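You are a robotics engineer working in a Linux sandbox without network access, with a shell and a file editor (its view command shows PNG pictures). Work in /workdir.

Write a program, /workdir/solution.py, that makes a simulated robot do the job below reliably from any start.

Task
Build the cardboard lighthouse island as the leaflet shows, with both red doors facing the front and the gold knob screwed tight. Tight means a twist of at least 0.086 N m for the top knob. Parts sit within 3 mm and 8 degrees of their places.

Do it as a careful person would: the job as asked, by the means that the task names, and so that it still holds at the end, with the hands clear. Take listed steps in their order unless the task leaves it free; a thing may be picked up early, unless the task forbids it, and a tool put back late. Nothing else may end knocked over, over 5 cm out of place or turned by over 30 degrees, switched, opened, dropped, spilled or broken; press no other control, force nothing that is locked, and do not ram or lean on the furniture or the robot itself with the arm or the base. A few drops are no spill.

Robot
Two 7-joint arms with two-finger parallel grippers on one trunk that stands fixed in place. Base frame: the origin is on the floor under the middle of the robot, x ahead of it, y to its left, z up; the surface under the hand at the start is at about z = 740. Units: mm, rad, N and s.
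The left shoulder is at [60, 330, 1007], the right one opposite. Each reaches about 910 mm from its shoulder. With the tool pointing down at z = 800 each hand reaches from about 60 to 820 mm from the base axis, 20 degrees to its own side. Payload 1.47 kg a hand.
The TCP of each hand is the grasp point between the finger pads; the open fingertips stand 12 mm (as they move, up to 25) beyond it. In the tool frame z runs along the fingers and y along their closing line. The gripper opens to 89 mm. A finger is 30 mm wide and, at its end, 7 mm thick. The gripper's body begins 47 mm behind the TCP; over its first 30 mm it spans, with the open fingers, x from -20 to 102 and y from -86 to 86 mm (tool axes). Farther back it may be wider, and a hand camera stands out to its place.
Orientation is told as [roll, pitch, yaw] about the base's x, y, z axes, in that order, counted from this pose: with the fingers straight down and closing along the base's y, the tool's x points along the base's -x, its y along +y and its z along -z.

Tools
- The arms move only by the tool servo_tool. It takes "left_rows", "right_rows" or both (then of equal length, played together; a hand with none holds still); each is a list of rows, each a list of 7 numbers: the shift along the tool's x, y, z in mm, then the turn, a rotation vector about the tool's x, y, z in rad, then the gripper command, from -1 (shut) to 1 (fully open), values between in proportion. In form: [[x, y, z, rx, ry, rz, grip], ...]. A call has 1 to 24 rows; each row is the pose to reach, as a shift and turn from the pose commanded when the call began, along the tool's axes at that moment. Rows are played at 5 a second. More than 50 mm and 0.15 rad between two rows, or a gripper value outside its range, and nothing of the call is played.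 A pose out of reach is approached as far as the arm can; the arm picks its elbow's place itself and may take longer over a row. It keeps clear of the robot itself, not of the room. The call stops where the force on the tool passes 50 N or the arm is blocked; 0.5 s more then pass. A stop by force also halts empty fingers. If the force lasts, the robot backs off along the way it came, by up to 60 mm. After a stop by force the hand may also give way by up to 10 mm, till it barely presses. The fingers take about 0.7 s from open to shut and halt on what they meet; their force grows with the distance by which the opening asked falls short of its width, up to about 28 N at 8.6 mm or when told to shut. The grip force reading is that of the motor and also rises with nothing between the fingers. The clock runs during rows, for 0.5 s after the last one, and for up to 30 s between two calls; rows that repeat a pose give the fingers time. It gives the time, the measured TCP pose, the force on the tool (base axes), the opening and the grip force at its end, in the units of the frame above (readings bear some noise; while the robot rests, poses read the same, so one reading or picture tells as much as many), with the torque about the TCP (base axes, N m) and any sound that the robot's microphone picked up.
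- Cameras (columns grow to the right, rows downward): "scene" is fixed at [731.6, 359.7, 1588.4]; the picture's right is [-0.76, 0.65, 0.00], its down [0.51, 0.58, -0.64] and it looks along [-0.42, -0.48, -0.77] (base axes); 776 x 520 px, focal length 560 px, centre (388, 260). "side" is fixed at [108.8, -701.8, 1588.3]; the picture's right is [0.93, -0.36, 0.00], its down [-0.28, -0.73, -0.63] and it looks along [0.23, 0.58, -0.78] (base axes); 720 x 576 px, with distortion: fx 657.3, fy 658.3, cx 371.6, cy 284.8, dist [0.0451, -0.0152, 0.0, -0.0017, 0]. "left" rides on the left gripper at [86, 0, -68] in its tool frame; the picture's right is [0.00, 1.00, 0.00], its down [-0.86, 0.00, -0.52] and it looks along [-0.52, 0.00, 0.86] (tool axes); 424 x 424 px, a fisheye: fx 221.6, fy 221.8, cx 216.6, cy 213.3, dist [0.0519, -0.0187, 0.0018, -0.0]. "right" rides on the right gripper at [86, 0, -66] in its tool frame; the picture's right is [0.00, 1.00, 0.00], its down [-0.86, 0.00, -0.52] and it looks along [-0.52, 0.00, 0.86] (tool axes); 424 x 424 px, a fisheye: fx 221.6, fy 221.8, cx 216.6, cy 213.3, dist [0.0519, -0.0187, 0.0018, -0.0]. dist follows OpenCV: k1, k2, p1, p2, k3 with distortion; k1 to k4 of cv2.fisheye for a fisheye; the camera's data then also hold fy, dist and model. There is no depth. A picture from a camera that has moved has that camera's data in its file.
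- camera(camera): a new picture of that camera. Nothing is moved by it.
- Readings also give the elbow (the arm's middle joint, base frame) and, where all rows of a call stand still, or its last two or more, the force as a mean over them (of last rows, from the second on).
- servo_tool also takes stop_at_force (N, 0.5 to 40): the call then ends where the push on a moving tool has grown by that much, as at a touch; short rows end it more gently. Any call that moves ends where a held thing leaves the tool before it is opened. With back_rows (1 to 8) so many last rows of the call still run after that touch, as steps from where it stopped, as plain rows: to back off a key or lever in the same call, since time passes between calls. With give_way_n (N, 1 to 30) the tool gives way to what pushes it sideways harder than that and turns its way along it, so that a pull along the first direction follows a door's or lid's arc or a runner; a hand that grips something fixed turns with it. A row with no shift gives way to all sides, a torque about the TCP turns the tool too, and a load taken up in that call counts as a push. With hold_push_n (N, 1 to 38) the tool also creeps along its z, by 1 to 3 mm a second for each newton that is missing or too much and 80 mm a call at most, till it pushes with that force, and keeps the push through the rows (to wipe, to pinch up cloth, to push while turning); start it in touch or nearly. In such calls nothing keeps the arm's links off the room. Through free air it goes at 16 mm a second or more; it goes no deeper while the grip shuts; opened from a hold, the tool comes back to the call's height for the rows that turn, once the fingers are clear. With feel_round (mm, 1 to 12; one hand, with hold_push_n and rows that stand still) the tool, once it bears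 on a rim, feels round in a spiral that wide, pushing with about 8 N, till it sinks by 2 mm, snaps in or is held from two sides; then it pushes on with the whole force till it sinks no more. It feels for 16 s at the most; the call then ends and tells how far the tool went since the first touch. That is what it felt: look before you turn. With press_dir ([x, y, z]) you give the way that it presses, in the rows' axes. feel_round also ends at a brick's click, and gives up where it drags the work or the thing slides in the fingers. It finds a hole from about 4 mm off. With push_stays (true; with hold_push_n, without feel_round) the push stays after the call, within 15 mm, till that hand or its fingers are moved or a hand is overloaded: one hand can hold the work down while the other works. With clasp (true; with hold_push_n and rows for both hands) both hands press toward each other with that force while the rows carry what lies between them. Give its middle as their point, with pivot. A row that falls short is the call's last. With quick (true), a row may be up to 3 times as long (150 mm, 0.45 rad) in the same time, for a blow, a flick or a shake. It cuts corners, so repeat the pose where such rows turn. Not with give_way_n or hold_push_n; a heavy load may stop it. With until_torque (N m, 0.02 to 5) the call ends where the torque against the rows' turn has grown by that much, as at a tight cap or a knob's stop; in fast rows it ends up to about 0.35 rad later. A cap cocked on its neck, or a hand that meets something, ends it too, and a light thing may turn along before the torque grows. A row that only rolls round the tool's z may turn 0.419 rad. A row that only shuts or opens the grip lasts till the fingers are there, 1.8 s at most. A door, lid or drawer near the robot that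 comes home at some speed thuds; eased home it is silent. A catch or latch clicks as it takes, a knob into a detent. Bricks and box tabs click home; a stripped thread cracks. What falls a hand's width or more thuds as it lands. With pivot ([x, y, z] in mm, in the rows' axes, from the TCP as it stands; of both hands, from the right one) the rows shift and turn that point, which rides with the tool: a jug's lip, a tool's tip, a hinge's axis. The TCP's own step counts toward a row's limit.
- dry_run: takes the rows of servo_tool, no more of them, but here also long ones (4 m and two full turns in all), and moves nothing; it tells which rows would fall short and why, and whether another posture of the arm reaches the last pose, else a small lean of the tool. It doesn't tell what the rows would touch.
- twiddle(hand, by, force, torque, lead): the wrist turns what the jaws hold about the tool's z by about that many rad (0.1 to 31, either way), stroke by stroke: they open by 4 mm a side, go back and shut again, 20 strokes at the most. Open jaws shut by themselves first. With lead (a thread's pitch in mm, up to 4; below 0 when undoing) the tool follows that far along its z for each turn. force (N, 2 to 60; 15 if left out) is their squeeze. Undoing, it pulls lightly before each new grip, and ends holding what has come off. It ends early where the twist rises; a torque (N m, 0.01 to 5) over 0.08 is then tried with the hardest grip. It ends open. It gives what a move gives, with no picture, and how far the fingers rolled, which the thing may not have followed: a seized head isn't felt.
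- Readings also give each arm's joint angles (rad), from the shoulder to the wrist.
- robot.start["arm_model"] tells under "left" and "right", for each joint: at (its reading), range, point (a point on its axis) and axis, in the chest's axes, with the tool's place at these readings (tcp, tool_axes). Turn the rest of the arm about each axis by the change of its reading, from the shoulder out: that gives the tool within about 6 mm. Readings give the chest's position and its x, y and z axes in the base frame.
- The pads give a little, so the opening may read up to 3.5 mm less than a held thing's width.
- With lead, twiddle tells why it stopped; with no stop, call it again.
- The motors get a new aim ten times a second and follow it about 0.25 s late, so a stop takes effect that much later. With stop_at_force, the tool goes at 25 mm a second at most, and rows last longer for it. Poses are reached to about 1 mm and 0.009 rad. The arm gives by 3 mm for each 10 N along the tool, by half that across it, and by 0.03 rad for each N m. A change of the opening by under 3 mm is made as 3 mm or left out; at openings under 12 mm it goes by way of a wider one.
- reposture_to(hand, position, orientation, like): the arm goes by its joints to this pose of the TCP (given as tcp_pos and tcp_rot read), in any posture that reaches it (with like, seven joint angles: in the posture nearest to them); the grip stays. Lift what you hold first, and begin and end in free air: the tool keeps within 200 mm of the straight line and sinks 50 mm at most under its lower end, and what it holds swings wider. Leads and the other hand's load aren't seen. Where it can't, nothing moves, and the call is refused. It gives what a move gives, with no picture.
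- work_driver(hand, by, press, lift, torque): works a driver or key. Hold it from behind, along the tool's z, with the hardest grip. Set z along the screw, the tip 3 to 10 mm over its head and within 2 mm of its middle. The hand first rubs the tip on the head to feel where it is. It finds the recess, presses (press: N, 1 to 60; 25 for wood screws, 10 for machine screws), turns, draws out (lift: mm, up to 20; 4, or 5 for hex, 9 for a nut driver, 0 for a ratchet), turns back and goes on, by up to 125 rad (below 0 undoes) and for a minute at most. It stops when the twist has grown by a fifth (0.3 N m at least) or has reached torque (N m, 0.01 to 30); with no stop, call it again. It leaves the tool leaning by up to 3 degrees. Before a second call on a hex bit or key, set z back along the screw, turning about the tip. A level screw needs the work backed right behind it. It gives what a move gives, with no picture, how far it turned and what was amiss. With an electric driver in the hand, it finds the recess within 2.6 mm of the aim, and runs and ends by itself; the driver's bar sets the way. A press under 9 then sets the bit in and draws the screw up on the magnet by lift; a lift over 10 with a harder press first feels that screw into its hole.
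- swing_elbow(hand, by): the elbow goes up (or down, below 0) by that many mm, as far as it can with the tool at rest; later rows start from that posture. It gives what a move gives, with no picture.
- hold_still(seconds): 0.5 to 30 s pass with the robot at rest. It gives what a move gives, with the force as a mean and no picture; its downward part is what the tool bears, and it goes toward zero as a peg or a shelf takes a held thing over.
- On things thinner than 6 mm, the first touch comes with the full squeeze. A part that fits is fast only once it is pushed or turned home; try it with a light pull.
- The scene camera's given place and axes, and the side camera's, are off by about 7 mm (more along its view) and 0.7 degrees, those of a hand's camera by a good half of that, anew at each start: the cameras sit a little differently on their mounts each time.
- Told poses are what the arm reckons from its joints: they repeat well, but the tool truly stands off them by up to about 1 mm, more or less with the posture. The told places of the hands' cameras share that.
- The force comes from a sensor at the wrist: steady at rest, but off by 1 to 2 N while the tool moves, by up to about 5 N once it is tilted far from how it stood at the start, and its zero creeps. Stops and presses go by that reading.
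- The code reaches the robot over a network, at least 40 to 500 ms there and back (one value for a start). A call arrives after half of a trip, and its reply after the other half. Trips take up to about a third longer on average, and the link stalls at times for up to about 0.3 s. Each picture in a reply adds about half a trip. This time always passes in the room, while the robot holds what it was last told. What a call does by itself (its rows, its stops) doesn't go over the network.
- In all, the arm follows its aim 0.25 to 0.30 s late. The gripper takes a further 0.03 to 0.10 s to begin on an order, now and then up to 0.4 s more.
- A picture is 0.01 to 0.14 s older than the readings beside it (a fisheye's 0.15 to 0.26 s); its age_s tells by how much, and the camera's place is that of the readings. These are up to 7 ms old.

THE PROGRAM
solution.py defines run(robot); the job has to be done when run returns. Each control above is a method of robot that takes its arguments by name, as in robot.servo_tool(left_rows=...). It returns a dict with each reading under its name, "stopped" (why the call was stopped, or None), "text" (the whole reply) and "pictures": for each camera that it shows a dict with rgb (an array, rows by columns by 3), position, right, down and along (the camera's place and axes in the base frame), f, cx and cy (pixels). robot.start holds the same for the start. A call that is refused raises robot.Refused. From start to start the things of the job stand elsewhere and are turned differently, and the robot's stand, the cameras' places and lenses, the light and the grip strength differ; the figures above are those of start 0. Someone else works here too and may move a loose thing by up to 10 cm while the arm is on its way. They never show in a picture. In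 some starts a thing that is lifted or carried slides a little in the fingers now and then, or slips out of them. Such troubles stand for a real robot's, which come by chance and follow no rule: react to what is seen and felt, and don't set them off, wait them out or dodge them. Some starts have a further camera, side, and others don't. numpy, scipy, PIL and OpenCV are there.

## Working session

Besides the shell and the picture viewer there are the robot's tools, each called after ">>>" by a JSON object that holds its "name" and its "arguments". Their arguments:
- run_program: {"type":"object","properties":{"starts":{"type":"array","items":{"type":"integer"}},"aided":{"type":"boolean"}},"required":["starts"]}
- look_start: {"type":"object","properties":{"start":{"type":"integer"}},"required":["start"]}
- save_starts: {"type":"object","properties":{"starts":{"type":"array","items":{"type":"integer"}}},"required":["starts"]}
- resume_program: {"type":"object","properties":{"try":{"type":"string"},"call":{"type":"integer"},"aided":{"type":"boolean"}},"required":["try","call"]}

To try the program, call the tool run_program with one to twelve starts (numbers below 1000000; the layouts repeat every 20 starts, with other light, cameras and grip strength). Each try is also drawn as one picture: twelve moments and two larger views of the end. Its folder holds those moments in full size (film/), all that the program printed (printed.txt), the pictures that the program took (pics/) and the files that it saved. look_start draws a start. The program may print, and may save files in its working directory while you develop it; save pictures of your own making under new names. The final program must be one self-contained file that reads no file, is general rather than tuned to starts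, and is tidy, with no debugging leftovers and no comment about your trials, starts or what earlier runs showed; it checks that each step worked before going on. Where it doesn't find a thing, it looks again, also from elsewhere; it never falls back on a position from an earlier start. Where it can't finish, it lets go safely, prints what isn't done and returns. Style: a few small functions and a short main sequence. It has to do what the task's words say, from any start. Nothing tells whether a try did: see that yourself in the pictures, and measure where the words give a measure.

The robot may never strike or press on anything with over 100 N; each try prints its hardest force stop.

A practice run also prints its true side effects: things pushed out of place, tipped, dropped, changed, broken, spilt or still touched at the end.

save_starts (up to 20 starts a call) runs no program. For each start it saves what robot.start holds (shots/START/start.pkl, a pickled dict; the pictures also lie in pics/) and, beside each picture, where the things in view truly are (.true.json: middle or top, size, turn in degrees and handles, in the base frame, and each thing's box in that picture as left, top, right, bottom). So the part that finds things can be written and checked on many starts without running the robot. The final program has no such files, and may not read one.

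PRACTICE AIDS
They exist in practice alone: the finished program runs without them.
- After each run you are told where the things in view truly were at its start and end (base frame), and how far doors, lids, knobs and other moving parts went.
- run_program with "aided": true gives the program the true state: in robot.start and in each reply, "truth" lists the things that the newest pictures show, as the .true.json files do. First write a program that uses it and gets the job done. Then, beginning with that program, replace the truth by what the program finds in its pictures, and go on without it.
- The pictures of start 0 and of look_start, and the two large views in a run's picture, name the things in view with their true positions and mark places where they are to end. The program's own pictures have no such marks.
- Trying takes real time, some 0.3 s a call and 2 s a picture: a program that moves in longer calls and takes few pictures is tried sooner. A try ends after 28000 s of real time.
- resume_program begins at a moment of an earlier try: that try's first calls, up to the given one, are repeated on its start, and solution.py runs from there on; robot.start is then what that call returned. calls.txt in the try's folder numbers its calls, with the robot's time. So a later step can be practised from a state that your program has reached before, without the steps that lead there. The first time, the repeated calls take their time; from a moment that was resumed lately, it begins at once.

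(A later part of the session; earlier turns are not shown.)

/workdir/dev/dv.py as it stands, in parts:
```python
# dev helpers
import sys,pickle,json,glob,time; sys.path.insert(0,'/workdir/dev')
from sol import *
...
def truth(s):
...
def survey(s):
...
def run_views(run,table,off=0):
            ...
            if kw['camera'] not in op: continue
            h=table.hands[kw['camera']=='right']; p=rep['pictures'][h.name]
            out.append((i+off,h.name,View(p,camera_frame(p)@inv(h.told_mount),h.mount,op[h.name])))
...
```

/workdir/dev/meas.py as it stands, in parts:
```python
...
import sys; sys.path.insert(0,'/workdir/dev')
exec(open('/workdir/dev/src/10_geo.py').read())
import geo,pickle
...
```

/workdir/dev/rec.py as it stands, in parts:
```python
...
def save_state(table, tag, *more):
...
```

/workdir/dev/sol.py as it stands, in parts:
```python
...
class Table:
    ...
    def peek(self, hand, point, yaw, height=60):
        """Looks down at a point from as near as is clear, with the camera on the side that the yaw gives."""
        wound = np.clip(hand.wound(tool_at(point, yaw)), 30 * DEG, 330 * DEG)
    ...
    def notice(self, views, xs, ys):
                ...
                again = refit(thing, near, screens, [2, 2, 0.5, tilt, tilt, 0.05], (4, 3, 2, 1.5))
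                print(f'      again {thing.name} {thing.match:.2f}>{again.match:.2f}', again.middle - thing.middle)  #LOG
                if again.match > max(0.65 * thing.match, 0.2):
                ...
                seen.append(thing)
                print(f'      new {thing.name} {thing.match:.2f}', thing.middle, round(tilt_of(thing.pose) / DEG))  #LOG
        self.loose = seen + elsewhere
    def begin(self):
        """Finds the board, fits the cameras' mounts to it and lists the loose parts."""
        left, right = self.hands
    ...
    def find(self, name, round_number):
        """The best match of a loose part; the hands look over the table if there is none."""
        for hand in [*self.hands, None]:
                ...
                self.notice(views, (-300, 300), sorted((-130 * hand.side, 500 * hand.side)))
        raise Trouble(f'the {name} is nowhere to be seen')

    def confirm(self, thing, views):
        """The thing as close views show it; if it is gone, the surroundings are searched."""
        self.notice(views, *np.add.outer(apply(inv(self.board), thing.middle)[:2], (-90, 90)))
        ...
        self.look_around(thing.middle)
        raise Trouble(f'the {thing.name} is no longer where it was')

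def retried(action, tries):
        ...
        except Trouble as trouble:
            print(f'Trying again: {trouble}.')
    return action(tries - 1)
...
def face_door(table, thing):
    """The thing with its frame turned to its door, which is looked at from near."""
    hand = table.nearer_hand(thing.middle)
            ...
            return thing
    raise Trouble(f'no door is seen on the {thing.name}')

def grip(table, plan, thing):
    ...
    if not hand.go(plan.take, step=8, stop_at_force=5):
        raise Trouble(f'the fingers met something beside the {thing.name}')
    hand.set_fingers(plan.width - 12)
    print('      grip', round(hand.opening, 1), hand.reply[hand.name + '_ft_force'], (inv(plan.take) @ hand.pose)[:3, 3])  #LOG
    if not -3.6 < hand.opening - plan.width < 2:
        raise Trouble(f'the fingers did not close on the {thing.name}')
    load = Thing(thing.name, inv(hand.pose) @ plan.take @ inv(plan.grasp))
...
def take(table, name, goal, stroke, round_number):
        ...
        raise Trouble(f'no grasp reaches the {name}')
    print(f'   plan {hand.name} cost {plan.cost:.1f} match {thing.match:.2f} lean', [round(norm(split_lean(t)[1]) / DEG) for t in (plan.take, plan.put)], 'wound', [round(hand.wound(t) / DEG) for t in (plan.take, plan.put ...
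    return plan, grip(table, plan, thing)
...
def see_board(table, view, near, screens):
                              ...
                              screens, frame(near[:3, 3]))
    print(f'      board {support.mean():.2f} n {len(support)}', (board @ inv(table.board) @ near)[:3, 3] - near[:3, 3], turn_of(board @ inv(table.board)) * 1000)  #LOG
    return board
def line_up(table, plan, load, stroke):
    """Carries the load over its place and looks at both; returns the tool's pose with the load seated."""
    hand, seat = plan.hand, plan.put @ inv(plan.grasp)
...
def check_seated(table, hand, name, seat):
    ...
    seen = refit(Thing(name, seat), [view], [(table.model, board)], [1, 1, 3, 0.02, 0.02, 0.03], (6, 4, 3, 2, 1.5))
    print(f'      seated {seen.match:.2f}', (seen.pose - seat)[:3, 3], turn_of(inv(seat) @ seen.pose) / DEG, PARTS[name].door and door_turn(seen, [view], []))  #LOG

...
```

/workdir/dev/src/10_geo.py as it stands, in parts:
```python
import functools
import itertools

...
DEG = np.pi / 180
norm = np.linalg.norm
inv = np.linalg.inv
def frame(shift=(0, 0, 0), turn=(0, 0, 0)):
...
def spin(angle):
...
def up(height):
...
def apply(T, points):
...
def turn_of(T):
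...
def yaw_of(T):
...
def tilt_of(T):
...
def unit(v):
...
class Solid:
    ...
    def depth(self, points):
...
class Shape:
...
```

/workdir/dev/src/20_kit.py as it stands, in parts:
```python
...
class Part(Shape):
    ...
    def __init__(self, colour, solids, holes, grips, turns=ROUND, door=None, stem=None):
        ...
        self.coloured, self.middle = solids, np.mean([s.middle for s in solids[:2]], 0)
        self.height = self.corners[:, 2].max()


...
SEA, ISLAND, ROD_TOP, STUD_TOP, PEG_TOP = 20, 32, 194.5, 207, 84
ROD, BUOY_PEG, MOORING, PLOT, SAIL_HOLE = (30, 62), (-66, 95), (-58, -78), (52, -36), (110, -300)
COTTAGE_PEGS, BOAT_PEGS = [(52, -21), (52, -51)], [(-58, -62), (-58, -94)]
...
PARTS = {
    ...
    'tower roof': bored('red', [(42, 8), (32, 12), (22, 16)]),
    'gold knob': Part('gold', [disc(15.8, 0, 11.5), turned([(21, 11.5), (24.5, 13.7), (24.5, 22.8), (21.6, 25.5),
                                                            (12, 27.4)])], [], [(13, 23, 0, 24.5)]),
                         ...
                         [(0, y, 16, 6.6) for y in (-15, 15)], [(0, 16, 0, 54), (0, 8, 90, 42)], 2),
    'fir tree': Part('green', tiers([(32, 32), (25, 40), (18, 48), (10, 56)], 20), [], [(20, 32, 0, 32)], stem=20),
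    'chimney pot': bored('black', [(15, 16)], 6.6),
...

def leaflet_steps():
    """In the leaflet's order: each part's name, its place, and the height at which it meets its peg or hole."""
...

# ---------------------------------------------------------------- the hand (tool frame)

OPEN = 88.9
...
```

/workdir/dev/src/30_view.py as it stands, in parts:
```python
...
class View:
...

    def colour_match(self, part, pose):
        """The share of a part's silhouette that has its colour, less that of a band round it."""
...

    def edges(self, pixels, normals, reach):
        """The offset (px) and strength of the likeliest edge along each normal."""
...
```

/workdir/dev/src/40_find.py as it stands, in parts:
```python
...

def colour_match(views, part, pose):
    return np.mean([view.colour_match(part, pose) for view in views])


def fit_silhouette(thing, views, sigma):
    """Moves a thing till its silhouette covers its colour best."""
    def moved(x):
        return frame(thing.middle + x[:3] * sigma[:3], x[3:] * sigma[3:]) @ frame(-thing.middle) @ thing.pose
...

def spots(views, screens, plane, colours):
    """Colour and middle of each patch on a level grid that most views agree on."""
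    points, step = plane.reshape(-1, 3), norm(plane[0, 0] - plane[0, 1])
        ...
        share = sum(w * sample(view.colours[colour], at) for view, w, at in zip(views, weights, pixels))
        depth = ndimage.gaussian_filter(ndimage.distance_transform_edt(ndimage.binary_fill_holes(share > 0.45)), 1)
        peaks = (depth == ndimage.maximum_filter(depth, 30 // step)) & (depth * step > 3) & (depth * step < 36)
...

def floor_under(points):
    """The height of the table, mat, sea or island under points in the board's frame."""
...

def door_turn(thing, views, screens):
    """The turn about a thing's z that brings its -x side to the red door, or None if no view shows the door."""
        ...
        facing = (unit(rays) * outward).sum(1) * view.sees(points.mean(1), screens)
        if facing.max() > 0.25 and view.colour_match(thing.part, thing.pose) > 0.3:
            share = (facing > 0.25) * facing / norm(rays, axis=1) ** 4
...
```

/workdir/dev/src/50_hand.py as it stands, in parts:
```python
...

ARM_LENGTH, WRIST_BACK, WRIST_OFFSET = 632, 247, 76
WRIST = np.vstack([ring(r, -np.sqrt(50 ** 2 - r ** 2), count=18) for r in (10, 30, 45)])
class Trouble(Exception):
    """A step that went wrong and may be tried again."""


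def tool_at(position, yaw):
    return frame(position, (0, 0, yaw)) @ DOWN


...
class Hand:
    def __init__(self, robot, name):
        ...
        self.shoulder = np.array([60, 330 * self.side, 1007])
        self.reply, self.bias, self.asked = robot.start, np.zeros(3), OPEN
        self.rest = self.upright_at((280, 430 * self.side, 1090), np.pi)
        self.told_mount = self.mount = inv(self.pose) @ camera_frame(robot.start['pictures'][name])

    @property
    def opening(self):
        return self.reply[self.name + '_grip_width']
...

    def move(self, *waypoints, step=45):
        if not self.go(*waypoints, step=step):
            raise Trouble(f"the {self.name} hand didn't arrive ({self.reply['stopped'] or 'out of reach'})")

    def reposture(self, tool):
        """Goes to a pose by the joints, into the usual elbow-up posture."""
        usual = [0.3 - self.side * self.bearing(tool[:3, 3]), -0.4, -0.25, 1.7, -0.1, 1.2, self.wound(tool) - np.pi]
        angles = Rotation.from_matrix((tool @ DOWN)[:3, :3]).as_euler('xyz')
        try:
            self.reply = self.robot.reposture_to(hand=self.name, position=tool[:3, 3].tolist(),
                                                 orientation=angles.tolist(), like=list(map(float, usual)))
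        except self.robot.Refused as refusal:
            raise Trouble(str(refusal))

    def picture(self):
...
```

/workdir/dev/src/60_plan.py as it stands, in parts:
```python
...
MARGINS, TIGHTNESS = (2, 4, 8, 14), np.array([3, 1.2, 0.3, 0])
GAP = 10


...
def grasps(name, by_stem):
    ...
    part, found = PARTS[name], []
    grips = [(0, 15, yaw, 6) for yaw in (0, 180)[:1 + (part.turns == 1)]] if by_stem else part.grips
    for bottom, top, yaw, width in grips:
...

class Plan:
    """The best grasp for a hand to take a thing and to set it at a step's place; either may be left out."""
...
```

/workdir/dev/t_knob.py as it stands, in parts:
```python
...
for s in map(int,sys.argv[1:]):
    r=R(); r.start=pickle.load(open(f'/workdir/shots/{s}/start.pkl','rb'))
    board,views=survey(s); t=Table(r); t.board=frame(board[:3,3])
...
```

View /workdir/v/k.png

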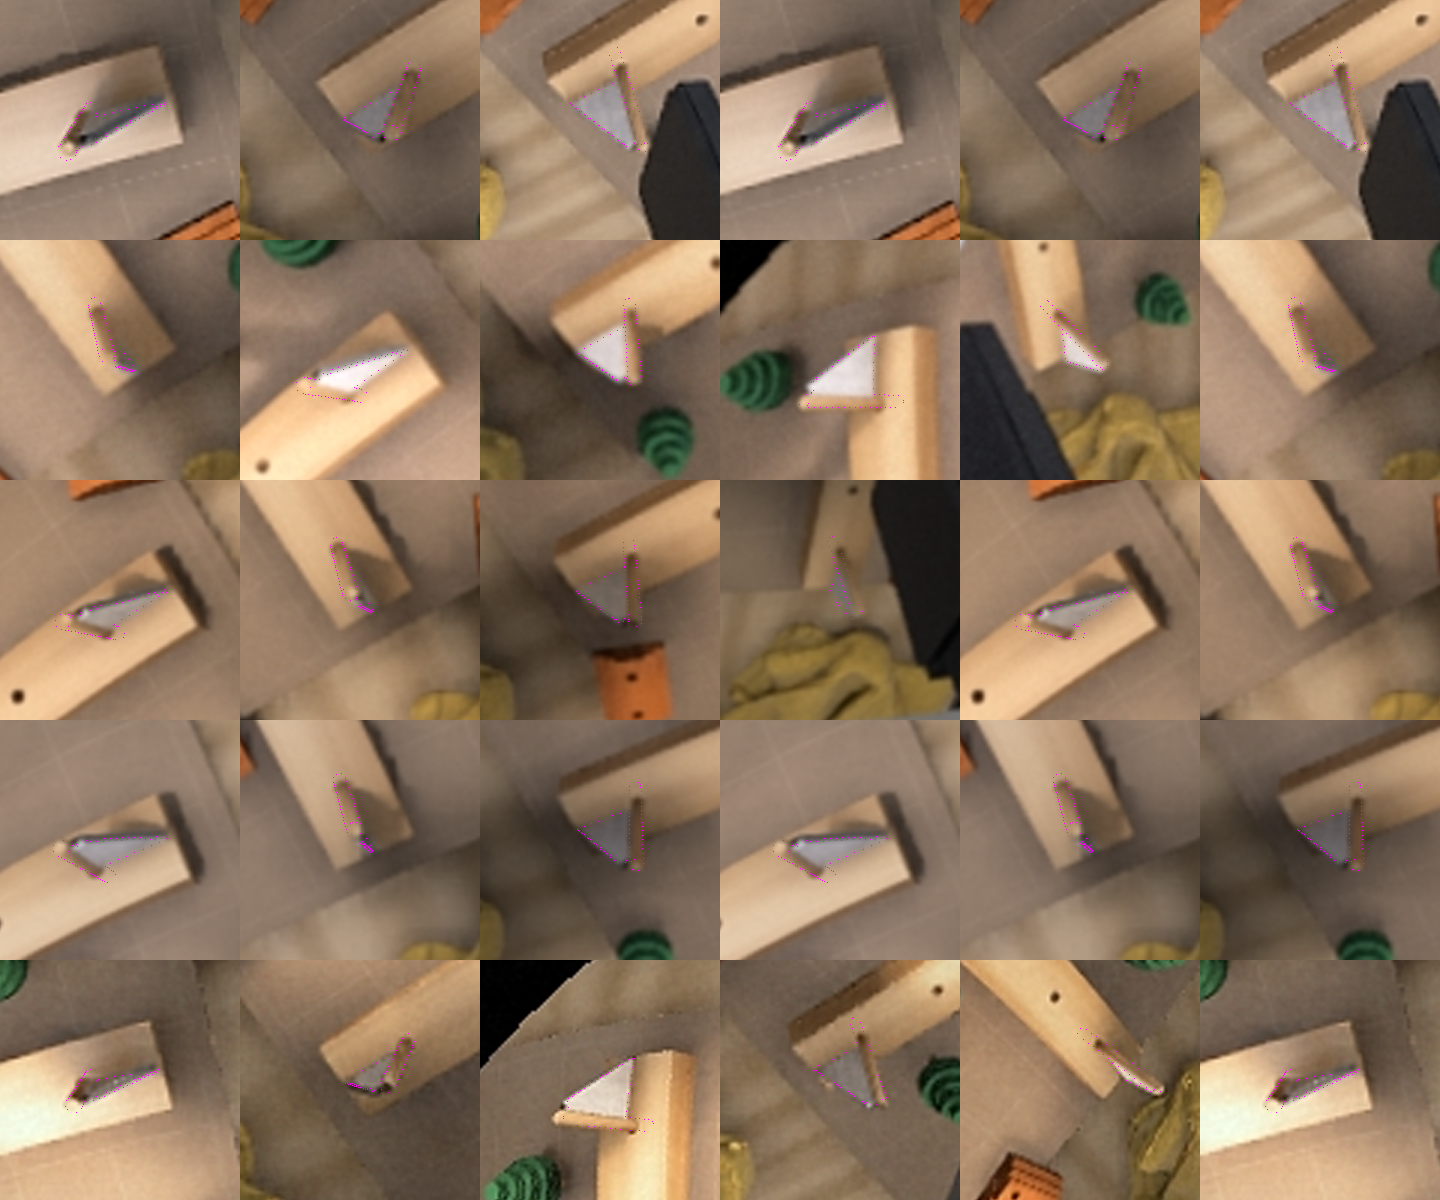

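```bash
cd /workdir/dev && cp -r src /tmp/src_old && python3 - <<'E'
def sub(p,a,b,n=1):
    s=open(p).read(); assert s.count(a)>=1,(p,a); open(p,'w').write(s.replace(a,b))
def cut(p,a,b,new):
    s=open(p).read(); i=s.index(a); j=s.index(b,i) if b else len(s); open(p,'w').write(s[:i]+new+s[j:])
sub('src/10_geo.py','import functools\n','import collections\nimport functools\n')
k='src/20_kit.py'
sub(k,"ROD, BUOY_PEG, MOORING, PLOT, SAIL_HOLE = (30, 62), (-66, 95), (-58, -78), (52, -36), (110, -300)","ROD, BUOY_PEG, MOORING, PLOT = (30, 62), (-66, 95), (-58, -78), (52, -36)")
sub(k,"""        self.height = self.corners[:, 2].max()
""","""        self.height, self.body = self.corners[:, 2].max(), np.vstack([s.corners for s in solids])
""")
cut(k,'def leaflet_steps','# ---------------------------------------------------------------- the hand','''# A part meets its peg or hole at stroke above its place, and is surely on it at caught above its place.
Step = collections.namedtuple('Step', 'name place stroke caught')


def leaflet_steps():
    def step(name, at, z, entry, narrow=None):
        return Step(name, frame((*at, z)), entry - z, (narrow or entry - 5) - z)

    steps, z = [], ISLAND
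    for name in list(PARTS)[:10]:
        steps.append(step(name, ROD, z, STUD_TOP, ROD_TOP - 6))
        z += PARTS[name].height
    steps += [step('gold knob', ROD, z, STUD_TOP, STUD_TOP - 3), step('buoy', BUOY_PEG, SEA, 47.5),
              step('boat', MOORING, SEA, 32), step('cottage', PLOT, ISLAND, PEG_TOP),
              step('sail', MOORING, SEA, SEA + 16), step('cottage roof', PLOT, ISLAND + 24, PEG_TOP)]
    steps += [step('fir tree', at, SEA, ISLAND) for at in TREE_HOLES]
    return steps + [step('chimney pot', at, ISLAND + 40, PEG_TOP) for at in COTTAGE_PEGS]


''')
v='src/30_view.py'
cut(v,'    def colour_match','    def edges','''    def colour_counts(self, part, pose):
        """The pixels of a part's colour and all pixels, in its silhouette and in a band round it."""
        corners = [self.pixels(apply(pose, solid.corners)) for solid in part.coloured]
        low = np.maximum(np.vstack(corners).min(0).astype(int) - 5, 0)
        high = np.maximum(np.vstack(corners).max(0).astype(int) + 6, 0)
        mask = self.colours[part.colour][low[1]:high[1], low[0]:high[0]]
        if min(mask.shape) < 8:
            return np.zeros(4)
        inside = np.zeros(mask.shape, np.uint8)
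        for pixels in corners:
            cv2.fillConvexPoly(inside, cv2.convexHull(np.int32((pixels - low) * 16)), 1, shift=4)
        band = cv2.dilate(inside, np.ones((7, 7))) - inside
        return np.array([(mask * inside).sum(), inside.sum(), (mask * band).sum(), band.sum()], float)

''')
f='src/40_find.py'
cut(f,'def colour_match','def fit_silhouette','''def colour_match(views, part, pose):
    """The share of a part's silhouettes that has its colour, less that of the bands round them."""
    hits, area, spill, band = sum(view.colour_counts(part, pose) for view in views)
    return hits / max(area, 1) - spill / max(band, 1)


''')
sub(f,'def spots(views, screens, plane, colours):\n    """Colour and middle of each patch on a level grid that most views agree on."""','def spots(views, screens, plane, colours, quorum):\n    """Colour and middle of each patch on a level grid that a quorum of the views agree on."""')
sub(f,'share > 0.45','share > quorum')
cut(f,'def floor_under','def door_turn','''def resting(name, floor, spot, turn):
    """A part that is turned so and rests at a spot; floor gives the heights under points."""
    part, pose = PARTS[name], turn.copy()
    pose[:2, 3] = (spot - apply(turn, part.middle))[:2]
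    corners = apply(pose, np.vstack([part.corners, (part.corners + np.roll(part.corners, 9, 0)) / 2]))
    return Thing(name, up(np.max(floor(corners) - corners[:, 2])) @ pose)


def guesses(name, floor, spot):
    """The ways in which a part may stand or lie at a spot, each with the doubt in its height and tilt."""
    part, around = PARTS[name], ring(28, 0, count=16)
    uphill = unit((floor(spot + around) - floor(spot)) @ around)
    on_edge = floor(spot + 28 * uphill) > floor(spot - 6 * uphill) + 1
    for yaw in np.arange(0, 360 / part.turns, 30) * DEG:
        level = resting(name, floor, spot, spin(yaw))
        level.pose[2, 3] = floor(spot) + (4 if part.stem else 0)
        yield level, (4, 0.03) if part.stem else (0.5, 0.005)
        for lean in (14 * DEG, 26 * DEG) if on_edge else ():
            yield resting(name, floor, spot, frame(turn=lean * np.cross(uphill, (0, 0, 1))) @ spin(yaw)), (1.5, 0.08)
    for tilt in {'fir tree': (65, 114), 'sail': (90, -90)}.get(name, (90,)):
        for yaw in np.arange(12) * np.pi / 6:
            yield resting(name, floor, spot, spin(yaw) @ frame(turn=(0, tilt * DEG, 0))), (3, 0.1)


def identify(views, screens, floor, spot, names):
    """For each of the names that may be at a spot, its best fit."""
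    views = best_views(views, ring(15, spot[2], spot, 8), screens)
    for name in names if views else ():
        scored = [(colour_match(views, thing.part, thing.pose), thing, doubt)
                  for thing, doubt in guesses(name, floor, spot)]
        scored.sort(key=lambda guess: -guess[0])
        standing = [guess for guess in scored if tilt_of(guess[1].pose) < 0.6]
        lying = [guess for guess in scored[:3] if guess not in standing and guess[0] > standing[0][0] - 0.05]
        fits = []
        for colour, thing, (height, tilt) in standing[:3] + lying:
            sigma = np.array([5, 5, height, tilt, tilt, 0.3])
            if colour > 0.15 and thing.part.stem:
                fits.append(refit(fit_silhouette(thing, views, sigma), views, screens, sigma / 4, (3, 2, 1.5)))
            elif colour > 0.25:
                fits.append(refit(thing, views, screens, sigma, (5, 4, 3, 2, 1.5)))
        if fits:
            yield max(fits, key=lambda thing: thing.evidence)


''')
sub(f,'view.colour_match(thing.part, thing.pose) > 0.3','colour_match([view], thing.part, thing.pose) > 0.3')

h='src/50_hand.py'
sub(h,"""robot.start, np.zeros(3), OPEN
""","""robot.start, np.zeros(3), OPEN
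        self.load, self.width, self.taken_at = None, 0, None
""")
cut(h,'    def move(','    def reposture','''    def move(self, *waypoints, step=45):
        if self.go(*waypoints, step=step):
            return
        nearly = not self.reply['stopped'] and norm((self.pose - waypoints[-1])[:3, 3]) < 12
        if not (nearly and self.go(waypoints[-1])):
            raise Trouble(f"the {self.name} hand didn't arrive ({self.reply['stopped'] or 'out of reach'})")

    def rise(self, height):
        self.move(self.within_reach(up(height) @ self.pose), step=20)

    def press_down(self, force):
        self.play([self.pose] * 6, hold_push_n=force, press_dir=(-self.pose[2, :3]).tolist())

''')
cut(h,'    @property\n    def holds',None,'''    def close_on(self, width):
        """Squeezes a thing of that width gently, as card needs; tells whether it is between the fingers."""
        self.set_fingers(width - 4.5)
        print('      grip', width, round(self.opening, 1), self.reply[self.name + '_gripper_force'], self.reply[self.name + '_ft_force'])  #LOG
        self.width = width
        return self.holds and self.opening < width + 2

    @property
    def holds(self):
        return self.opening > self.asked + 1.7

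    def check_load(self):
        if not self.holds:
            name, self.load = self.load.name, None
            raise Trouble(f'the {name} slipped out')

    def let_go(self):
        self.set_fingers(self.width + GAP)
        self.load = None
''')
sub(h,"ARM_LENGTH, WRIST_BACK, WRIST_OFFSET = 632, 247, 76","ARM_LENGTH, WRIST_BACK, WRIST_OFFSET, GAP = 632, 247, 76, 10")
p='src/60_plan.py'
sub(p,"GAP = 10\n","")
cut(p,'class Plan',None,'''def alike(name, pose):
    """The poses in which a part looks the same as in this one."""
    count = 1 if PARTS[name].door else PARTS[name].turns
    return np.array([pose @ spin(2 * np.pi * i / count) for i in range(count)])


def seat_limits(step):
    """How far above its place a part may be left to slide down its peg, and the headroom needed."""
    return max(step.caught - 12, 0), step.stroke + 35


class Plan:
    """A hand's best grasp to take a part from a source pose and to set it at a step's seat; one may be left out."""

    def __init__(self, hand, room, step, source=None, seat=None, by_stem=False):
        ends = [(alike(step.name, pose), *limits) for pose, limits in ((source, (0, 60)), (seat, seat_limits(step)))
                if pose is not None]
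        options = [(cost, cost + sum(lean_cost(end[0] @ grasp).min() for end in ends), grasp, width)
                   for cost, grasp, width in grasps(step.name, by_stem)]
        self.hand, self.cost, self.take = hand, 12, None
        for cost, bound, grasp, width in sorted(options, key=lambda option: option[1]):
            if bound >= self.cost:
                break
            tools = []
            for poses, may_rise, headroom in ends:
                if cost < self.cost:
                    more, tool = best_pose(hand, room, poses @ grasp, width, may_rise, headroom)
                    cost, tools = cost + more, tools + [tool]
            points = apply(grasp, hand_points(round(width + 3)))
            if cost < self.cost and all(solid.depth(points).max() < 0 for solid in PARTS[step.name].solids):
                self.cost, self.grasp, self.width, self.take = cost, grasp, width, tools[0]

    def __bool__(self):
        return self.take is not None


def hands_apart(giver_pose, giver_width, taker_pose, taker_width):
    """Whether the taker's way in and the giver's way out are clear of each other."""
    solids = fingers(round(giver_width + GAP)) + [PALM] + BEHIND_PALM
    points = hand_points(round(taker_width + GAP))
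    margins = np.where(points[:, 2] < -45, 12, 2.5)
    between = [inv(giver_pose @ up(-out)) @ taker_pose @ up(-back) for out, back in ((0, 0), (0, 25), (20, 0))]
    return all((solid.depth(apply(T, points)) < -margins).all() for T in between for solid in solids)


def plan_meeting(giver, taker, plan, place):
    """The giver's pose that offers its load at a place, and the taker's grasp on it there."""
    options = []
    for lean, yaw in itertools.product((45, 60, 72), range(0, 360, 30)):
        offer = frame(turn=(-giver.side * lean * DEG, 0, 0)) @ tool_at((0, 0, 0), yaw * DEG)
        offer[:3, 3] = place - apply(offer, giver.load.middle)
        for pose in alike(giver.load.name, offer @ giver.load.pose):
            take = pose @ plan.grasp
            twists = np.array([giver.wound(offer), taker.wound(take)]) - np.pi
            if take[1, 2] * taker.side < -0.3 and take[2, 2] < -0.4 and max(abs(twists)) < 100 * DEG:
                options.append(((lean * DEG) ** 2 + norm(split_lean(take)[1]) ** 2 + 0.3 * twists @ twists, offer, take))
    for _, offer, take in sorted(options, key=lambda option: option[0]):
        if hands_apart(offer, giver.width, take, plan.width):
            return offer, inv(offer @ giver.load.pose) @ take
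    raise Trouble(f'the {giver.load.name} cannot be passed to the other hand')
''')
sub(p,"grips = [(0, 15, yaw, 6)","grips = [(0, 13, yaw, 6)")
E
cat > src/70_table.py <<'E'


# ---------------------------------------------------------------- what is on the table

COLUMN = Shape([disc(150, 700, 1100)])
SEARCHES = (12, sorted({part.colour for part in PARTS.values()}), 0.45), (38, ['green'], 0.45), (38, ['pale'], 0.25)


def retried(action, tries):
    for number in range(tries - 1):
        try:
            return action(number)
        except Trouble as trouble:
            print(f'Trying again: {trouble}.')
    return action(tries - 1)


class Table:
    """What is known of the base, the built and the loose parts, and the ways of the hands among them.

    site is the board's pose at the beginning; the base may slide away from it, the things round it stay."""

    def __init__(self, robot):
        self.hands = [Hand(robot, 'left'), Hand(robot, 'right')]
        self.steps, self.model = leaflet_steps(), BASE
        self.site, self.board, self.loose, self.views = None, None, [], []

    @property
    def screens(self):
        return [(self.model, self.board), (HOLDER, self.site), (LEAFLET, self.site)]

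    def floor(self, points):
        """The height of the table, mat, sea or island under the points."""
        tops = [MAT.solids[0].top(self.site, points)] + [solid.top(self.board, points) for solid in BASE.solids[:2]]
        return np.max(tops, 0).clip(self.site[2, 3] + TABLE)

    def room(self, without=None):
        loose = [(thing.part, thing.pose) for thing in self.loose if thing is not without]
        columns = [(COLUMN, frame(hand.shoulder * (1, 1, 0))) for hand in self.hands]
        return Room(self.site, [(MAT, self.site)] + self.screens + loose + columns)

    def other(self, hand):
        return self.hands[hand is self.hands[0]]

    def nearer_hand(self, point):
        return min(self.hands, key=lambda hand: norm(hand.shoulder - point))

    def park(self, hand):
        if not hand.is_at(hand.rest):
            clear = hand.within_reach(up(max(self.site[2, 3] + 270 - hand.pose[2, 3], 0)) @ hand.pose)
            if not hand.go(clear, hand.rest):
                hand.reposture(hand.rest)

    def travel(self, hand, goal):
        """Takes a hand and its load over all that is in the way to a goal."""
        self.park(self.other(hand))
        points = hand_points(round(hand.opening), round(max(hand.asked, hand.opening)))
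        if hand.load:
            points = np.vstack([points, apply(hand.load.pose, hand.load.part.points)])
        room, poses = self.room(), [hand.pose] + hand.path(hand.pose, goal, 35)
        floor = self.site[2, 3] + 40
        heights = [pose[2, 3] + max(room.rise(hand, pose, points)[-1] + 10, floor - apply(pose, points)[:, 2].min(), 0)
                   for pose in poses]
        heights = ndimage.maximum_filter1d(heights, 3)
        heights = np.minimum(np.maximum.accumulate(heights), np.maximum.accumulate(heights[::-1])[::-1])
        hand.move(*[hand.within_reach(up(z - pose[2, 3]) @ pose) for pose, z in zip(poses, heights)], goal)

    def look_from(self, hand, tool):
        self.travel(hand, hand.within_reach(tool))
        self.views = self.views[-30:] + [hand.look()]
        return self.views[-1]

    def peek(self, hand, point, yaw, height=60):
        """Looks down at a point from as near as is clear, with the camera on the side that the yaw gives."""
        wound = np.clip(hand.wound(tool_at(point, yaw)), 30 * DEG, 330 * DEG)
        tool = hand.within_reach(hand.upright_at(point + (0, 0, height), wound))
        rise = self.room().rise(hand, tool, hand_points(round(hand.asked)))[-1]
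        return self.look_from(hand, up(max(rise + 15, 0)) @ tool)

    def see_board(self, view, near, screens=()):
        """The board's pose as this view shows it, exact near a given point; follows the base if it has slid."""
        for doubt, reaches in (1, (4, 3, 2, 1.5, 1.5)), (6, (16, 12, 8, 6, 4, 3, 2, 1.5, 1.5)):
            sigma = [1.5 * doubt, 1.5 * doubt, 1, 0.003, 0.003, 0.006 * doubt]
            board, support = fit_pose([view], self.model, self.board, sigma, reaches, screens, frame(near))
            shift = apply(board @ inv(self.board), near) - near
            print(f'      board {support.mean():.2f} n {len(support)}', shift, turn_of(board @ inv(self.board)) * 1000)  #LOG
            if support.mean() > 0.5:
                turn = spin(yaw_of(board @ inv(self.board)))
                self.board = frame(near + shift * (1, 1, 0)) @ turn @ frame(-near) @ self.board
                return up(shift[2]) @ self.board
        self.board = None if False else self.board  #LOG
        raise BaseMoved('the base is no longer where it was')

    def find_base(self):
        """Looks for the base from high up."""
        for x, y in itertools.product((400, 520), (-100, 100, -300, 300)):
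            hand = self.nearer_hand(np.array([x, y, 1000]))
            if self.site is not None:
                self.park(hand)
            self.other(hand).move(self.other(hand).rest)
            hand.move(hand.within_reach(hand.upright_at((x, y, 1090), np.pi / 4)))
            view = hand.look()
            board = spot_base(view)
            if board is not None:
                return fit_pose([view], self.model, board, [8, 8, 0, 0, 0, 0.03], (8, 6, 4, 3, 2))[0]
        raise Trouble('the base is nowhere to be seen')

    def notice(self, views, xs, ys):
        """Brings the loose parts up to date within an area of the site."""
        xs, ys, screens = np.clip(xs, -212, 280), np.clip(ys, -500, 500), self.screens
        wanted, seen, elsewhere = [step.name for step in self.steps], [], []
        for thing in self.loose:
            x, y, _ = apply(inv(self.site), thing.middle)
            near = best_views(views, apply(thing.pose, thing.part.body), screens)
            if near and xs[0] < x < xs[1] and ys[0] < y < ys[1]:
                tilt = 0.02 if thing.part.stem or tilt_of(thing.pose) > 0.1 else 0.003
                again = refit(thing, near, screens, [2, 2, 0.5, tilt, tilt, 0.05], (4, 3, 2, 1.5))
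                print(f'      again {thing.name} {thing.match:.2f}>{again.match:.2f}', again.middle - thing.middle)  #LOG
                if again.match > max(0.6 * thing.match, 0.2):
                    seen.append(again)
            else:
                elsewhere.append(thing)
        fits = []
        for height, colours, quorum in SEARCHES:
            for colour, spot in spots(views, screens, apply(self.site, grid(xs, ys, height, 3)), colours, quorum):
                if not any(thing.part.colour == colour and thing.covers(spot) for thing in seen + elsewhere):
                    names = {name for name in wanted if PARTS[name].colour == colour and PARTS[name].height > height - 1}
                    fits += identify(views, screens, self.floor, spot, sorted(names))
        for thing in sorted(fits, key=lambda thing: -thing.evidence):
            free = wanted.count(thing.name) > sum(other.name == thing.name for other in seen)
            if thing.match > GOOD_MATCH and free and not any(other.covers(thing.middle, 3) for other in seen):
                seen.append(thing)
                print(f'      new {thing.name} {thing.match:.2f}', thing.middle, round(tilt_of(thing.pose) / DEG))  #LOG
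        self.loose = seen + elsewhere

    def begin(self):
        """Finds the board, fits the cameras' mounts to it and lists the loose parts."""
        start = [View(hand.robot.start['pictures'][hand.name], hand.pose, hand.mount, OPEN) for hand in self.hands]
        boards, views = [pose for pose in map(spot_base, start) if pose is not None], {}
        for hand in self.hands:
            hand.go(hand.within_reach(up(max(1080 - hand.pose[2, 3], 0)) @ hand.pose))
            hand.reposture(hand.rest)
        boards = boards or [self.find_base()]
        for hand in self.hands[::-1]:
            self.other(hand).move(self.other(hand).rest)
            board, views[hand] = retried(lambda n: hand.calibrate(hand.viewpoints(boards[-1], n)), 3)
            boards.append(board)
        board = np.mean(boards[-2:], 0)
        self.site = frame(board[:3, 3] - (0, 0, np.clip(board[2, 3] - MAT_GUESS, -1.5, 1.5)), (0, 0, yaw_of(board)))
        self.board = self.site
        for hand in self.hands:
            hand.mount = fit_mount(views[hand], hand.mount, self.board, 0)[0]
            self.views += views[hand]
        self.notice(self.views, (-300, 300), (-500, 500))

    def look_around(self, point):
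        hand = self.nearer_hand(point)
        views = [self.peek(hand, point, hand.yaw_for(point, wound * DEG), 170) for wound in (70, 180, 290)]
        self.notice(views, *np.add.outer(apply(inv(self.site), point)[:2], (-170, 170)))

    def find(self, name, attempt):
        """The best match of a loose part; the hands look over the table if there is none."""
        for hand in [*self.hands, None]:
            known = [thing for thing in self.loose if thing.name == name]
            if known:
                return max(known, key=lambda thing: thing.match)
            if hand:
                hand.asked = OPEN
                views = [self.look_from(hand, tool) for tool in hand.viewpoints(self.board, attempt)]
                self.notice(views, (-300, 300), sorted((-130 * hand.side, 500 * hand.side)))
        raise Trouble(f'the {name} is nowhere to be seen')

    def confirm(self, thing, views):
        """The thing as close views show it; if it is gone, the surroundings are searched."""
        self.notice(views, *np.add.outer(apply(inv(self.site), thing.middle)[:2], (-90, 90)))
        for other in self.loose:
            if other.name == thing.name and norm(other.middle - thing.middle) < 8:
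                return other
        self.look_around(thing.middle)
        raise Trouble(f'the {thing.name} is no longer where it was')
E
sed -i '/self.board = None if False/d' src/70_table.py
python3 - <<'E'
p='/workdir/dev/src/50_hand.py'; s=open(p).read()
s=s.replace('''    """A step that went wrong and may be tried again."""
''','''    """A step that went wrong and may be tried again."""


class BaseMoved(Trouble):
    """The base has to be found anew."""
''')
open(p,'w').write(s)
E
cat > src/80_job.py <<'E'


# ---------------------------------------------------------------- taking parts


def face_door(table, thing):
    """The thing with its frame turned to its door, which is looked at from near."""
    hand = table.nearer_hand(thing.middle)
    turn = door_turn(thing, table.views, table.screens) or 0
    for more in 0, np.pi, np.pi / 2, -np.pi / 2:
        view = table.peek(hand, thing.middle, yaw_of(thing.pose) + turn + more)
        thing = table.confirm(thing, [view])
        door = door_turn(thing, [view], table.screens)
        if door is not None:
            thing.pose = thing.pose @ spin(door)
            return thing
    raise Trouble(f'no door is seen on the {thing.name}')


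def choose_plan(table, step, thing, hands):
    """A plan that leads straight to the part's place, or else one that takes it by its stem to pass it on."""
    room = table.room(without=thing)
    plans = [Plan(hand, room, step, thing.pose, table.board @ step.place) for hand in hands]
    if not any(plans) and thing.part.stem:
        plans = [Plan(hand, room, step, thing.pose, by_stem=True) for hand in hands]
    return min(filter(None, plans), default=None,
               key=lambda plan: plan.cost + 0.006 * norm(plan.hand.shoulder - thing.middle))


def grip(table, plan, thing):
    """Closes the fingers on a thing and lifts it a little."""
    hand, closing = plan.hand, plan.take[:3, 1]
    outward = unit((0, 0, 1) - closing[2] * closing)
    clearance = max(apply(thing.pose, thing.part.corners)[:, 2].max() + 33 - plan.take[2, 3], 15)
    hand.asked = plan.width + GAP
    table.travel(hand, frame(outward * clearance) @ plan.take)
    if not hand.go(plan.take, step=8, stop_at_force=5) and not hand.is_at(plan.take):
        raise Trouble(f'the fingers met something beside the {thing.name}')
    if not hand.close_on(plan.width):
        raise Trouble(f'the fingers did not close on the {thing.name}')
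    hand.load, hand.taken_at = Thing(thing.name, inv(hand.pose) @ plan.take @ inv(plan.grasp)), plan.take
    hand.load.pose[1, 3] = inv(plan.grasp)[1, 3]
    table.loose.remove(thing)
    hand.move(frame(outward * 24) @ hand.pose, step=8)
    hand.check_load()


def see_load(hand):
    """Looks at what the hand holds and follows it if it has slid in the fingers; returns the view."""
    view, load = hand.look(), hand.load
    pivot = view.tool @ frame(load.middle)
    still, slid = (fit_pose([view], load.part, view.tool @ load.pose, sigma, reaches, (), pivot) for sigma, reaches in (
        ([1, 1, 0.5, 0.005, 0.01, 0.01], (4, 3, 2, 1.5, 1.5)), ([4, 1, 4, 0.005, 0.12, 0.03], (14, 10, 6, 4, 3, 2, 1.5))))
    pose = slid[0] if slid[1].mean() > still[1].mean() + 0.08 else still[0]
    print(f'      held {still[1].mean():.2f}/{slid[1].mean():.2f}', *[np.r_[apply(inv(view.tool) @ p, load.part.middle) - load.middle, turn_of(inv(view.tool) @ p @ inv(load.pose))[1:] / DEG].round(1) for p in (still[0], slid[0])], hand.opening)  #LOG
    hand.check_load()
    load.pose = inv(view.tool) @ pose
    return view


def hand_over(table, step, giver):
    """Passes a part that is held by its stem to the other hand, which takes it from its top."""
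    taker, name = table.other(giver), step.name
    plan = Plan(taker, table.room(), step, seat=table.board @ step.place)
    if not plan:
        raise Trouble(f'the {taker.name} hand cannot set the {name}')
    offer, grasp = plan_meeting(giver, taker, plan, np.array([330, 0, table.site[2, 3] + 320]))
    table.travel(giver, offer)
    see_load(giver)
    offered = Thing(name, giver.pose @ giver.load.pose)
    taker.asked = plan.width + GAP + 6
    taker.move(offered.pose @ grasp @ up(-60))
    view = taker.look()
    offered = refit(offered, [view], [(Shape(fingers(round(giver.width))), giver.pose)], [1.5, 1.5, 1.5, 0.02, 0.02, 0.02],
                    (5, 4, 3, 2, 1.5))
    print(f'      offered {offered.match:.2f}', offered.middle - apply(giver.pose, giver.load.middle), [round(norm(split_lean(t)[1]) / DEG) for t in (offer, taker.pose)], round(giver.wound(offer) / DEG), round(taker.wound(taker.pose) / DEG))  #LOG
    taken = taker.go(offered.pose @ grasp, step=8, stop_at_force=4) and taker.close_on(plan.width)
    if taken:
        taker.load, taker.taken_at = Thing(name, inv(grasp)), taker.upright_at(giver.taken_at[:3, 3], np.pi)
    leaving = giver if taken else taker
    leaving.let_go()
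    leaving.move(leaving.pose @ up(-70), step=15)
    table.park(leaving)
    if not taken:
        raise Trouble(f'the {name} could not be passed on')


def take(table, step, attempt):
    """Finds a step's part and gets it into a hand that can set it."""
    thing = table.find(step.name, attempt)
    if thing.part.door:
        thing = face_door(table, thing)
    plan = choose_plan(table, step, thing, table.hands)
    hand = plan.hand if plan else table.nearer_hand(thing.middle)
    yaw = split_lean(plan.take)[0] if plan else 0
    yaws = [yaw + np.pi / 2 * np.sign(np.pi - hand.wound(tool_at(thing.middle, yaw))) * hand.side] * bool(thing.part.stem)
    hand.asked = min(plan.width + GAP, OPEN) if plan and not thing.part.stem else OPEN
    thing = table.confirm(thing, [table.peek(hand, thing.middle, yaw) for yaw in yaws + [yaw]])
    plan = choose_plan(table, step, thing, [hand])
    if not plan:
        raise Trouble(f'no grasp reaches the {step.name}')
    print(f'   plan {hand.name} cost {plan.cost:.1f} match {thing.match:.2f} lean', round(norm(split_lean(plan.take)[1]) / DEG), 'wound', round(hand.wound(plan.take) / DEG), inv(plan.grasp)[:3, 3].round(), thing.middle.round(1), 'tilt', round(tilt_of(thing.pose) / DEG))  #LOG
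    grip(table, plan, thing)
    if plan.by_stem:
        hand_over(table, step, hand)


# ---------------------------------------------------------------- setting parts

NEAR_MISSES = np.vstack([np.zeros(3), ring(1.3, 0, count=5), ring(2.6, 0, count=9)])


def line_up(table, step, hand):
    """Carries the load over its place and looks at both; returns the tool's pose with the load seated."""
    for _ in range(3):
        seats, held = alike(step.name, table.board @ step.place), hand.load.pose
        tool = best_pose(hand, table.room(), seats @ inv(held), hand.width, *seat_limits(step))[1]
        if tool is None:
            raise Trouble(f'the {step.name} cannot be set as it is held')
        place = inv(table.board) @ tool @ held
        table.travel(hand, up(step.stroke + 20) @ tool)
        view = see_load(hand)
        board = table.see_board(view, apply(tool @ held, (0, 0, step.stroke)), [(hand.load.part, view.tool @ hand.load.pose)])
        seated = board @ place @ inv(hand.load.pose)
        if norm((seated - tool)[:3, 3]) < 5 and norm(turn_of(seated @ inv(tool))) < 4 * DEG:
            return seated
    raise Trouble(f'the {step.name} keeps sliding in the fingers')


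def push_on(table, step, hand, seated):
    """Lowers the load onto its peg or into its hole as far as the hand has room, trying round about if it catches."""
    points = hand_points(round(hand.width), round(hand.width + GAP))
    lowest, height = max(table.room().rise(hand, seated, points)[1], -1), step.stroke
    for miss in NEAR_MISSES:
        aim = frame(miss) @ seated
        hand.move(up(height + 4) @ aim, step=8)
        for _ in range(2):
            if not hand.go(up(lowest) @ aim, step=8, stop_at_force=7):
                hand.press_down(7)
            hand.check_load()
            before, height = height, hand.pose[2, 3] - seated[2, 3]
            print(f'      push left {height:.1f} lowest {lowest:.1f} of {step.stroke}', (hand.pose - seated)[:2, 3], hand.reply[hand.name + '_ft_force'])  #LOG
            if height < lowest + 4 or height > min(step.caught, before - 2):
                break
        if height < step.caught:
            return
        hand.move(up(3) @ hand.pose)
    raise Trouble(f"the {step.name} doesn't go on")


def is_seated(table, step, hand):
    """Whether the part sits at its place, as seen from where the hand is or from other sides."""
    part = PARTS[step.name]
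    for more in None, 90, -90:
        seat = table.board @ step.place
        yaw = split_lean(hand.pose)[0]
        view = hand.look() if more is None else table.peek(hand, apply(seat, (0, 0, part.height)), yaw + more * DEG)
        seat = table.see_board(view, seat[:3, 3], [(part, seat)]) @ step.place @ up(5 * (step.name == 'gold knob'))
        seen = refit(Thing(step.name, seat), [view], table.screens, [0.7, 0.7, 3, 0.02, 0.02, 0.05], (6, 4, 3, 2, 1.5))
        miss = inv(seat) @ seen.pose
        print(f'      seated {seen.match:.2f}', miss[:3, 3], turn_of(miss) / DEG, part.door and door_turn(seen, [view], []))  #LOG
        if seen.match > 0.25 and norm(miss[:3, 3]) < 4.5:
            return True
    return False


def tighten(table, step, attempt):
    """Screws the knob down with the fingers, centring them anew every two turns."""
    knob, rolled = PARTS[step.name], 0
    hand = table.nearer_hand(apply(table.board, step.place[:3, 3]))
    hand.width, hand.asked = 24.5, 24.5 + GAP
    view = table.peek(hand, apply(table.board @ step.place, (0, 0, 15)), hand.yaw_for(table.board[:3, 3], np.pi))
    for _ in range(7):
        seat = table.see_board(view, apply(table.board, step.place[:3, 3])) @ step.place
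        hand.go(tool_at(apply(seat, (0, 0, 34)), split_lean(hand.pose)[0]), step=8, stop_at_force=6)
        hand.reply = hand.robot.twiddle(hand=hand.name, by=12, torque=0.13, lead=1)
        stopped, rolled = hand.reply['stopped'], rolled + hand.reply['fingers rolled']
        hand.let_go()
        view = hand.look()
        seen = refit(Thing(step.name, seat @ up(2)), [view], [], [0.7, 0.7, 3, 0.01, 0.01, 0], (6, 4, 3, 2, 1.5))
        gap = (seen.pose - seat)[2, 3]
        print(f'      twiddle {rolled:.1f} gap {gap:.1f} match {seen.match:.2f}', stopped, (hand.pose - seat)[:3, 3])  #LOG
        if stopped and 'torque asked' in stopped and (gap < 3 or rolled > 30):
            return hand.rise(50)
        if stopped:
            raise Trouble(f'the knob stopped early ({stopped})')
    raise Trouble("the knob doesn't get tight")


# ---------------------------------------------------------------- the job


def set_down(table, hand):
    """Puts the load back where it was taken."""
    table.travel(hand, up(45) @ hand.taken_at)
    hand.go(up(-30) @ hand.taken_at, step=8, stop_at_force=3)
    table.loose.append(Thing(hand.load.name, hand.pose @ hand.load.pose, 0.5))
    hand.let_go()
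    hand.rise(50)


def recover(table, trouble, keep_load):
    """Gets the hands free and into the clear after a trouble."""
    for hand in table.hands:
        if hand.load and not hand.holds:
            hand.load = None
        if hand.holds and not hand.load:
            hand.set_fingers(hand.opening + GAP)
        table.park(hand)
        if hand.load and not keep_load:
            set_down(table, hand)
    if isinstance(trouble, BaseMoved):
        table.board = table.find_base()


def build(table, step):
    """Does one step of the leaflet, trying again as long as that makes sense."""
    print('==', step.name, table.hands[0].robot.n, round(max(h.reply['time_s'] for h in table.hands)))  #LOG
    released, hand = False, None
    for attempt in range(7):
        try:
            if not released:
                loaded = any(hand.load for hand in table.hands)
                if not loaded:
                    take(table, step, attempt)
                hand = next(hand for hand in table.hands if hand.load)
                push_on(table, step, hand, line_up(table, step, hand))
                hand.let_go()
                released = True
                hand.rise(50)
            released = is_seated(table, step, hand)
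            if not released:
                raise Trouble(f'the {step.name} is not at its place')
            if step.name == 'gold knob':
                tighten(table, step, attempt)
            table.model = table.model.joined(PARTS[step.name], step.place)
            return
        except Trouble as trouble:
            print(f'Trying again: {trouble}.')
            recover(table, trouble, keep_load=False)
    raise Trouble(f'the {step.name} could not be set')


def run(robot):
    table = Table(robot)
    try:
        table.begin()
        finish(table)
    except Trouble as trouble:
        print(f'Stopping: {trouble}. Not done:', ', '.join(step.name for step in table.steps))


def finish(table):
    while table.steps:
        save_state(table, len(table.steps))  #LOG
        build(table, table.steps[0])
        table.steps.pop(0)
    for hand in table.hands:
        table.park(hand)
    print('The lighthouse island is built.')
E
python3 - <<'E'
p='/workdir/dev/src/60_plan.py'; s=open(p).read()
s=s.replace("self.hand, self.cost, self.take = hand, 12, None","self.hand, self.by_stem, self.cost, self.take = hand, by_stem, 12, None")
open(p,'w').write(s)
E
cat > t_plan.py <<'E'
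import sys; sys.path.insert(0,'/workdir/dev')
from dv import *
import io,contextlib
class R: pass
for s in map(int,sys.argv[1:]):
    r=R(); r.start=pickle.load(open(f'/workdir/shots/{s}/start.pkl','rb'))
    board,views=survey(s); t=Table(r); t.site=t.board=frame(board[:3,3]); t0=time.time(); T=truth(s)
    with contextlib.redirect_stdout(io.StringIO()): t.notice(views,(-300,300),(-500,500))
    names=[x.name for x in t.loose]
    print('==',s,len(t.loose),round(time.time()-t0),'missing',[st.name for st in t.steps if names.count(st.name)<sum(q.name==st.name for q in t.steps)])
    for th in t.loose:
        c=apply(th.pose,(0,0,th.part.height/2)); q=min(T,key=lambda q:norm(q['centre']-c))
        if th.name in('sail',) or th.match<.42 or th.name not in ('boat','buoy','gold knob') and (q['name']!=th.name or norm(c-q['centre'])>2.5 or abs(tilt_of(th.pose)/DEG-q['tilt'])>4):
            print('   ',th.name,round(th.match,2),*((apply(inv(t.site),th.pose[:3,3]),turn_of(th.pose)/DEG) if th.name=='sail' else (q['name'],c-q['centre'],round(tilt_of(th.pose)/DEG),q['tilt'])))
    for st in t.steps:
        if st.name in [x.name for x in t.loose]:
            th=t.find(st.name,0)
            if st.name in ('fir tree','sail') or tilt_of(th.pose)>.1:
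                p=choose_plan(t,st,th,t.hands)
                if not p: print('    NO PLAN',st.name,round(tilt_of(th.pose)/DEG))
                elif p.by_stem:
                    g=p.hand; k=t.other(g); g.load=Thing(th.name,inv(p.grasp)); g.width=6; t0=time.time()
                    q=Plan(k,t.room(th),st,seat=t.board@st.place); o,gr=plan_meeting(g,k,q,np.array([330,0,1069.])); tk=o@g.load.pose@gr
                    print('    stem',g.name,round(p.cost,1),round(norm(split_lean(p.take)[1])/DEG),g.load.pose[:3,3],g.load.pose[:3,2],'meet',[round(norm(split_lean(x)[1])/DEG) for x in (o,tk)],round(g.wound(o)/DEG),round(k.wound(tk)/DEG),round(time.time()-t0,1)); g.load=None
            t.loose.remove(th)
        t.model=t.model.joined(PARTS[st.name],st.place)
E
python3 build.py && (timeout 550 python3 t_plan.py 0 1 3 4 10 > /tmp/a.txt 2>&1 & timeout 550 python3 t_plan.py 11 12 14 19 > /tmp/b.txt 2>&1; wait; cat /tmp/a.txt /tmp/b.txt)
```

```text
1430 lines
== 0 20 16 missing []
    sail 0.5 [ 111.9  -301.55    5.83] [ 0.66 -1.99 -4.59]
    tower roof 0.4 tower roof [-0.37  0.29  0.52] 0 0
== 1 20 20 missing []
    sail 0.43 [ 110.31 -300.99    5.99] [ 1.6   0.09 -0.52]
== 3 20 25 missing []
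    sail 0.38 [ 108.04 -301.41    6.32] [ 0.35  0.78 -1.  ]
    stem right 1.0 9 [-2.72  0.   21.94] [-0.97  0.    0.26] meet [45, 66] 255 193 0.2
== 4 20 22 missing []
    sail 0.44 [ 109.26 -301.89    4.46] [ 0.54  0.76 -0.91]
== 10 19 16 missing ['sail']
    chimney pot 0.36 chimney pot [-0.9   0.27 -0.41] 0 0
== 11 20 24 missing []
    lantern drum 0.58 lantern drum [ 0.44 -1.05 -2.71] 21 21
    fir tree 0.5 fir tree [ 1.67 -1.43 -1.89] 115 113
    cottage roof 0.35 cottage roof [2.68 0.07 4.49] 20 14
    chimney pot 0.49 chimney pot [-0.31  0.36  2.51] 5 0
    sail 0.38 [ 111.16 -300.8     4.82] [ 2.07 -0.65  1.95]
    stem right 0.3 5 [ 3.37  0.   14.37] [0.87 0.   0.5 ] meet [60, 46] 137 153 0.1
    stem right 1.9 20 [-2.5   0.   22.12] [-1.  0.  0.] meet [45, 63] 255 83 0.4
== 12 20 21 missing []
    sail 0.51 [ 110.69 -301.01    6.21] [ 0.95 -1.12 -3.86]
Traceback (most recent call last):
  File "/workdir/dev/t_plan.py", line 23, in <module>
    q=Plan(k,t.room(th),st,seat=t.board@st.place); o,gr=plan_meeting(g,k,q,np.array([330,0,1069.])); tk=o@g.load.pose@gr
                                                        ~~~~~~~~~~~~^^^^^^^^^^^^^^^^^^^^^^^^^^^^^^^
  File "/workdir/dev/sol.py", line 957, in plan_meeting
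    raise Trouble(f'the {giver.load.name} cannot be passed to the other hand')
sol.Trouble: the fir tree cannot be passed to the other hand
```

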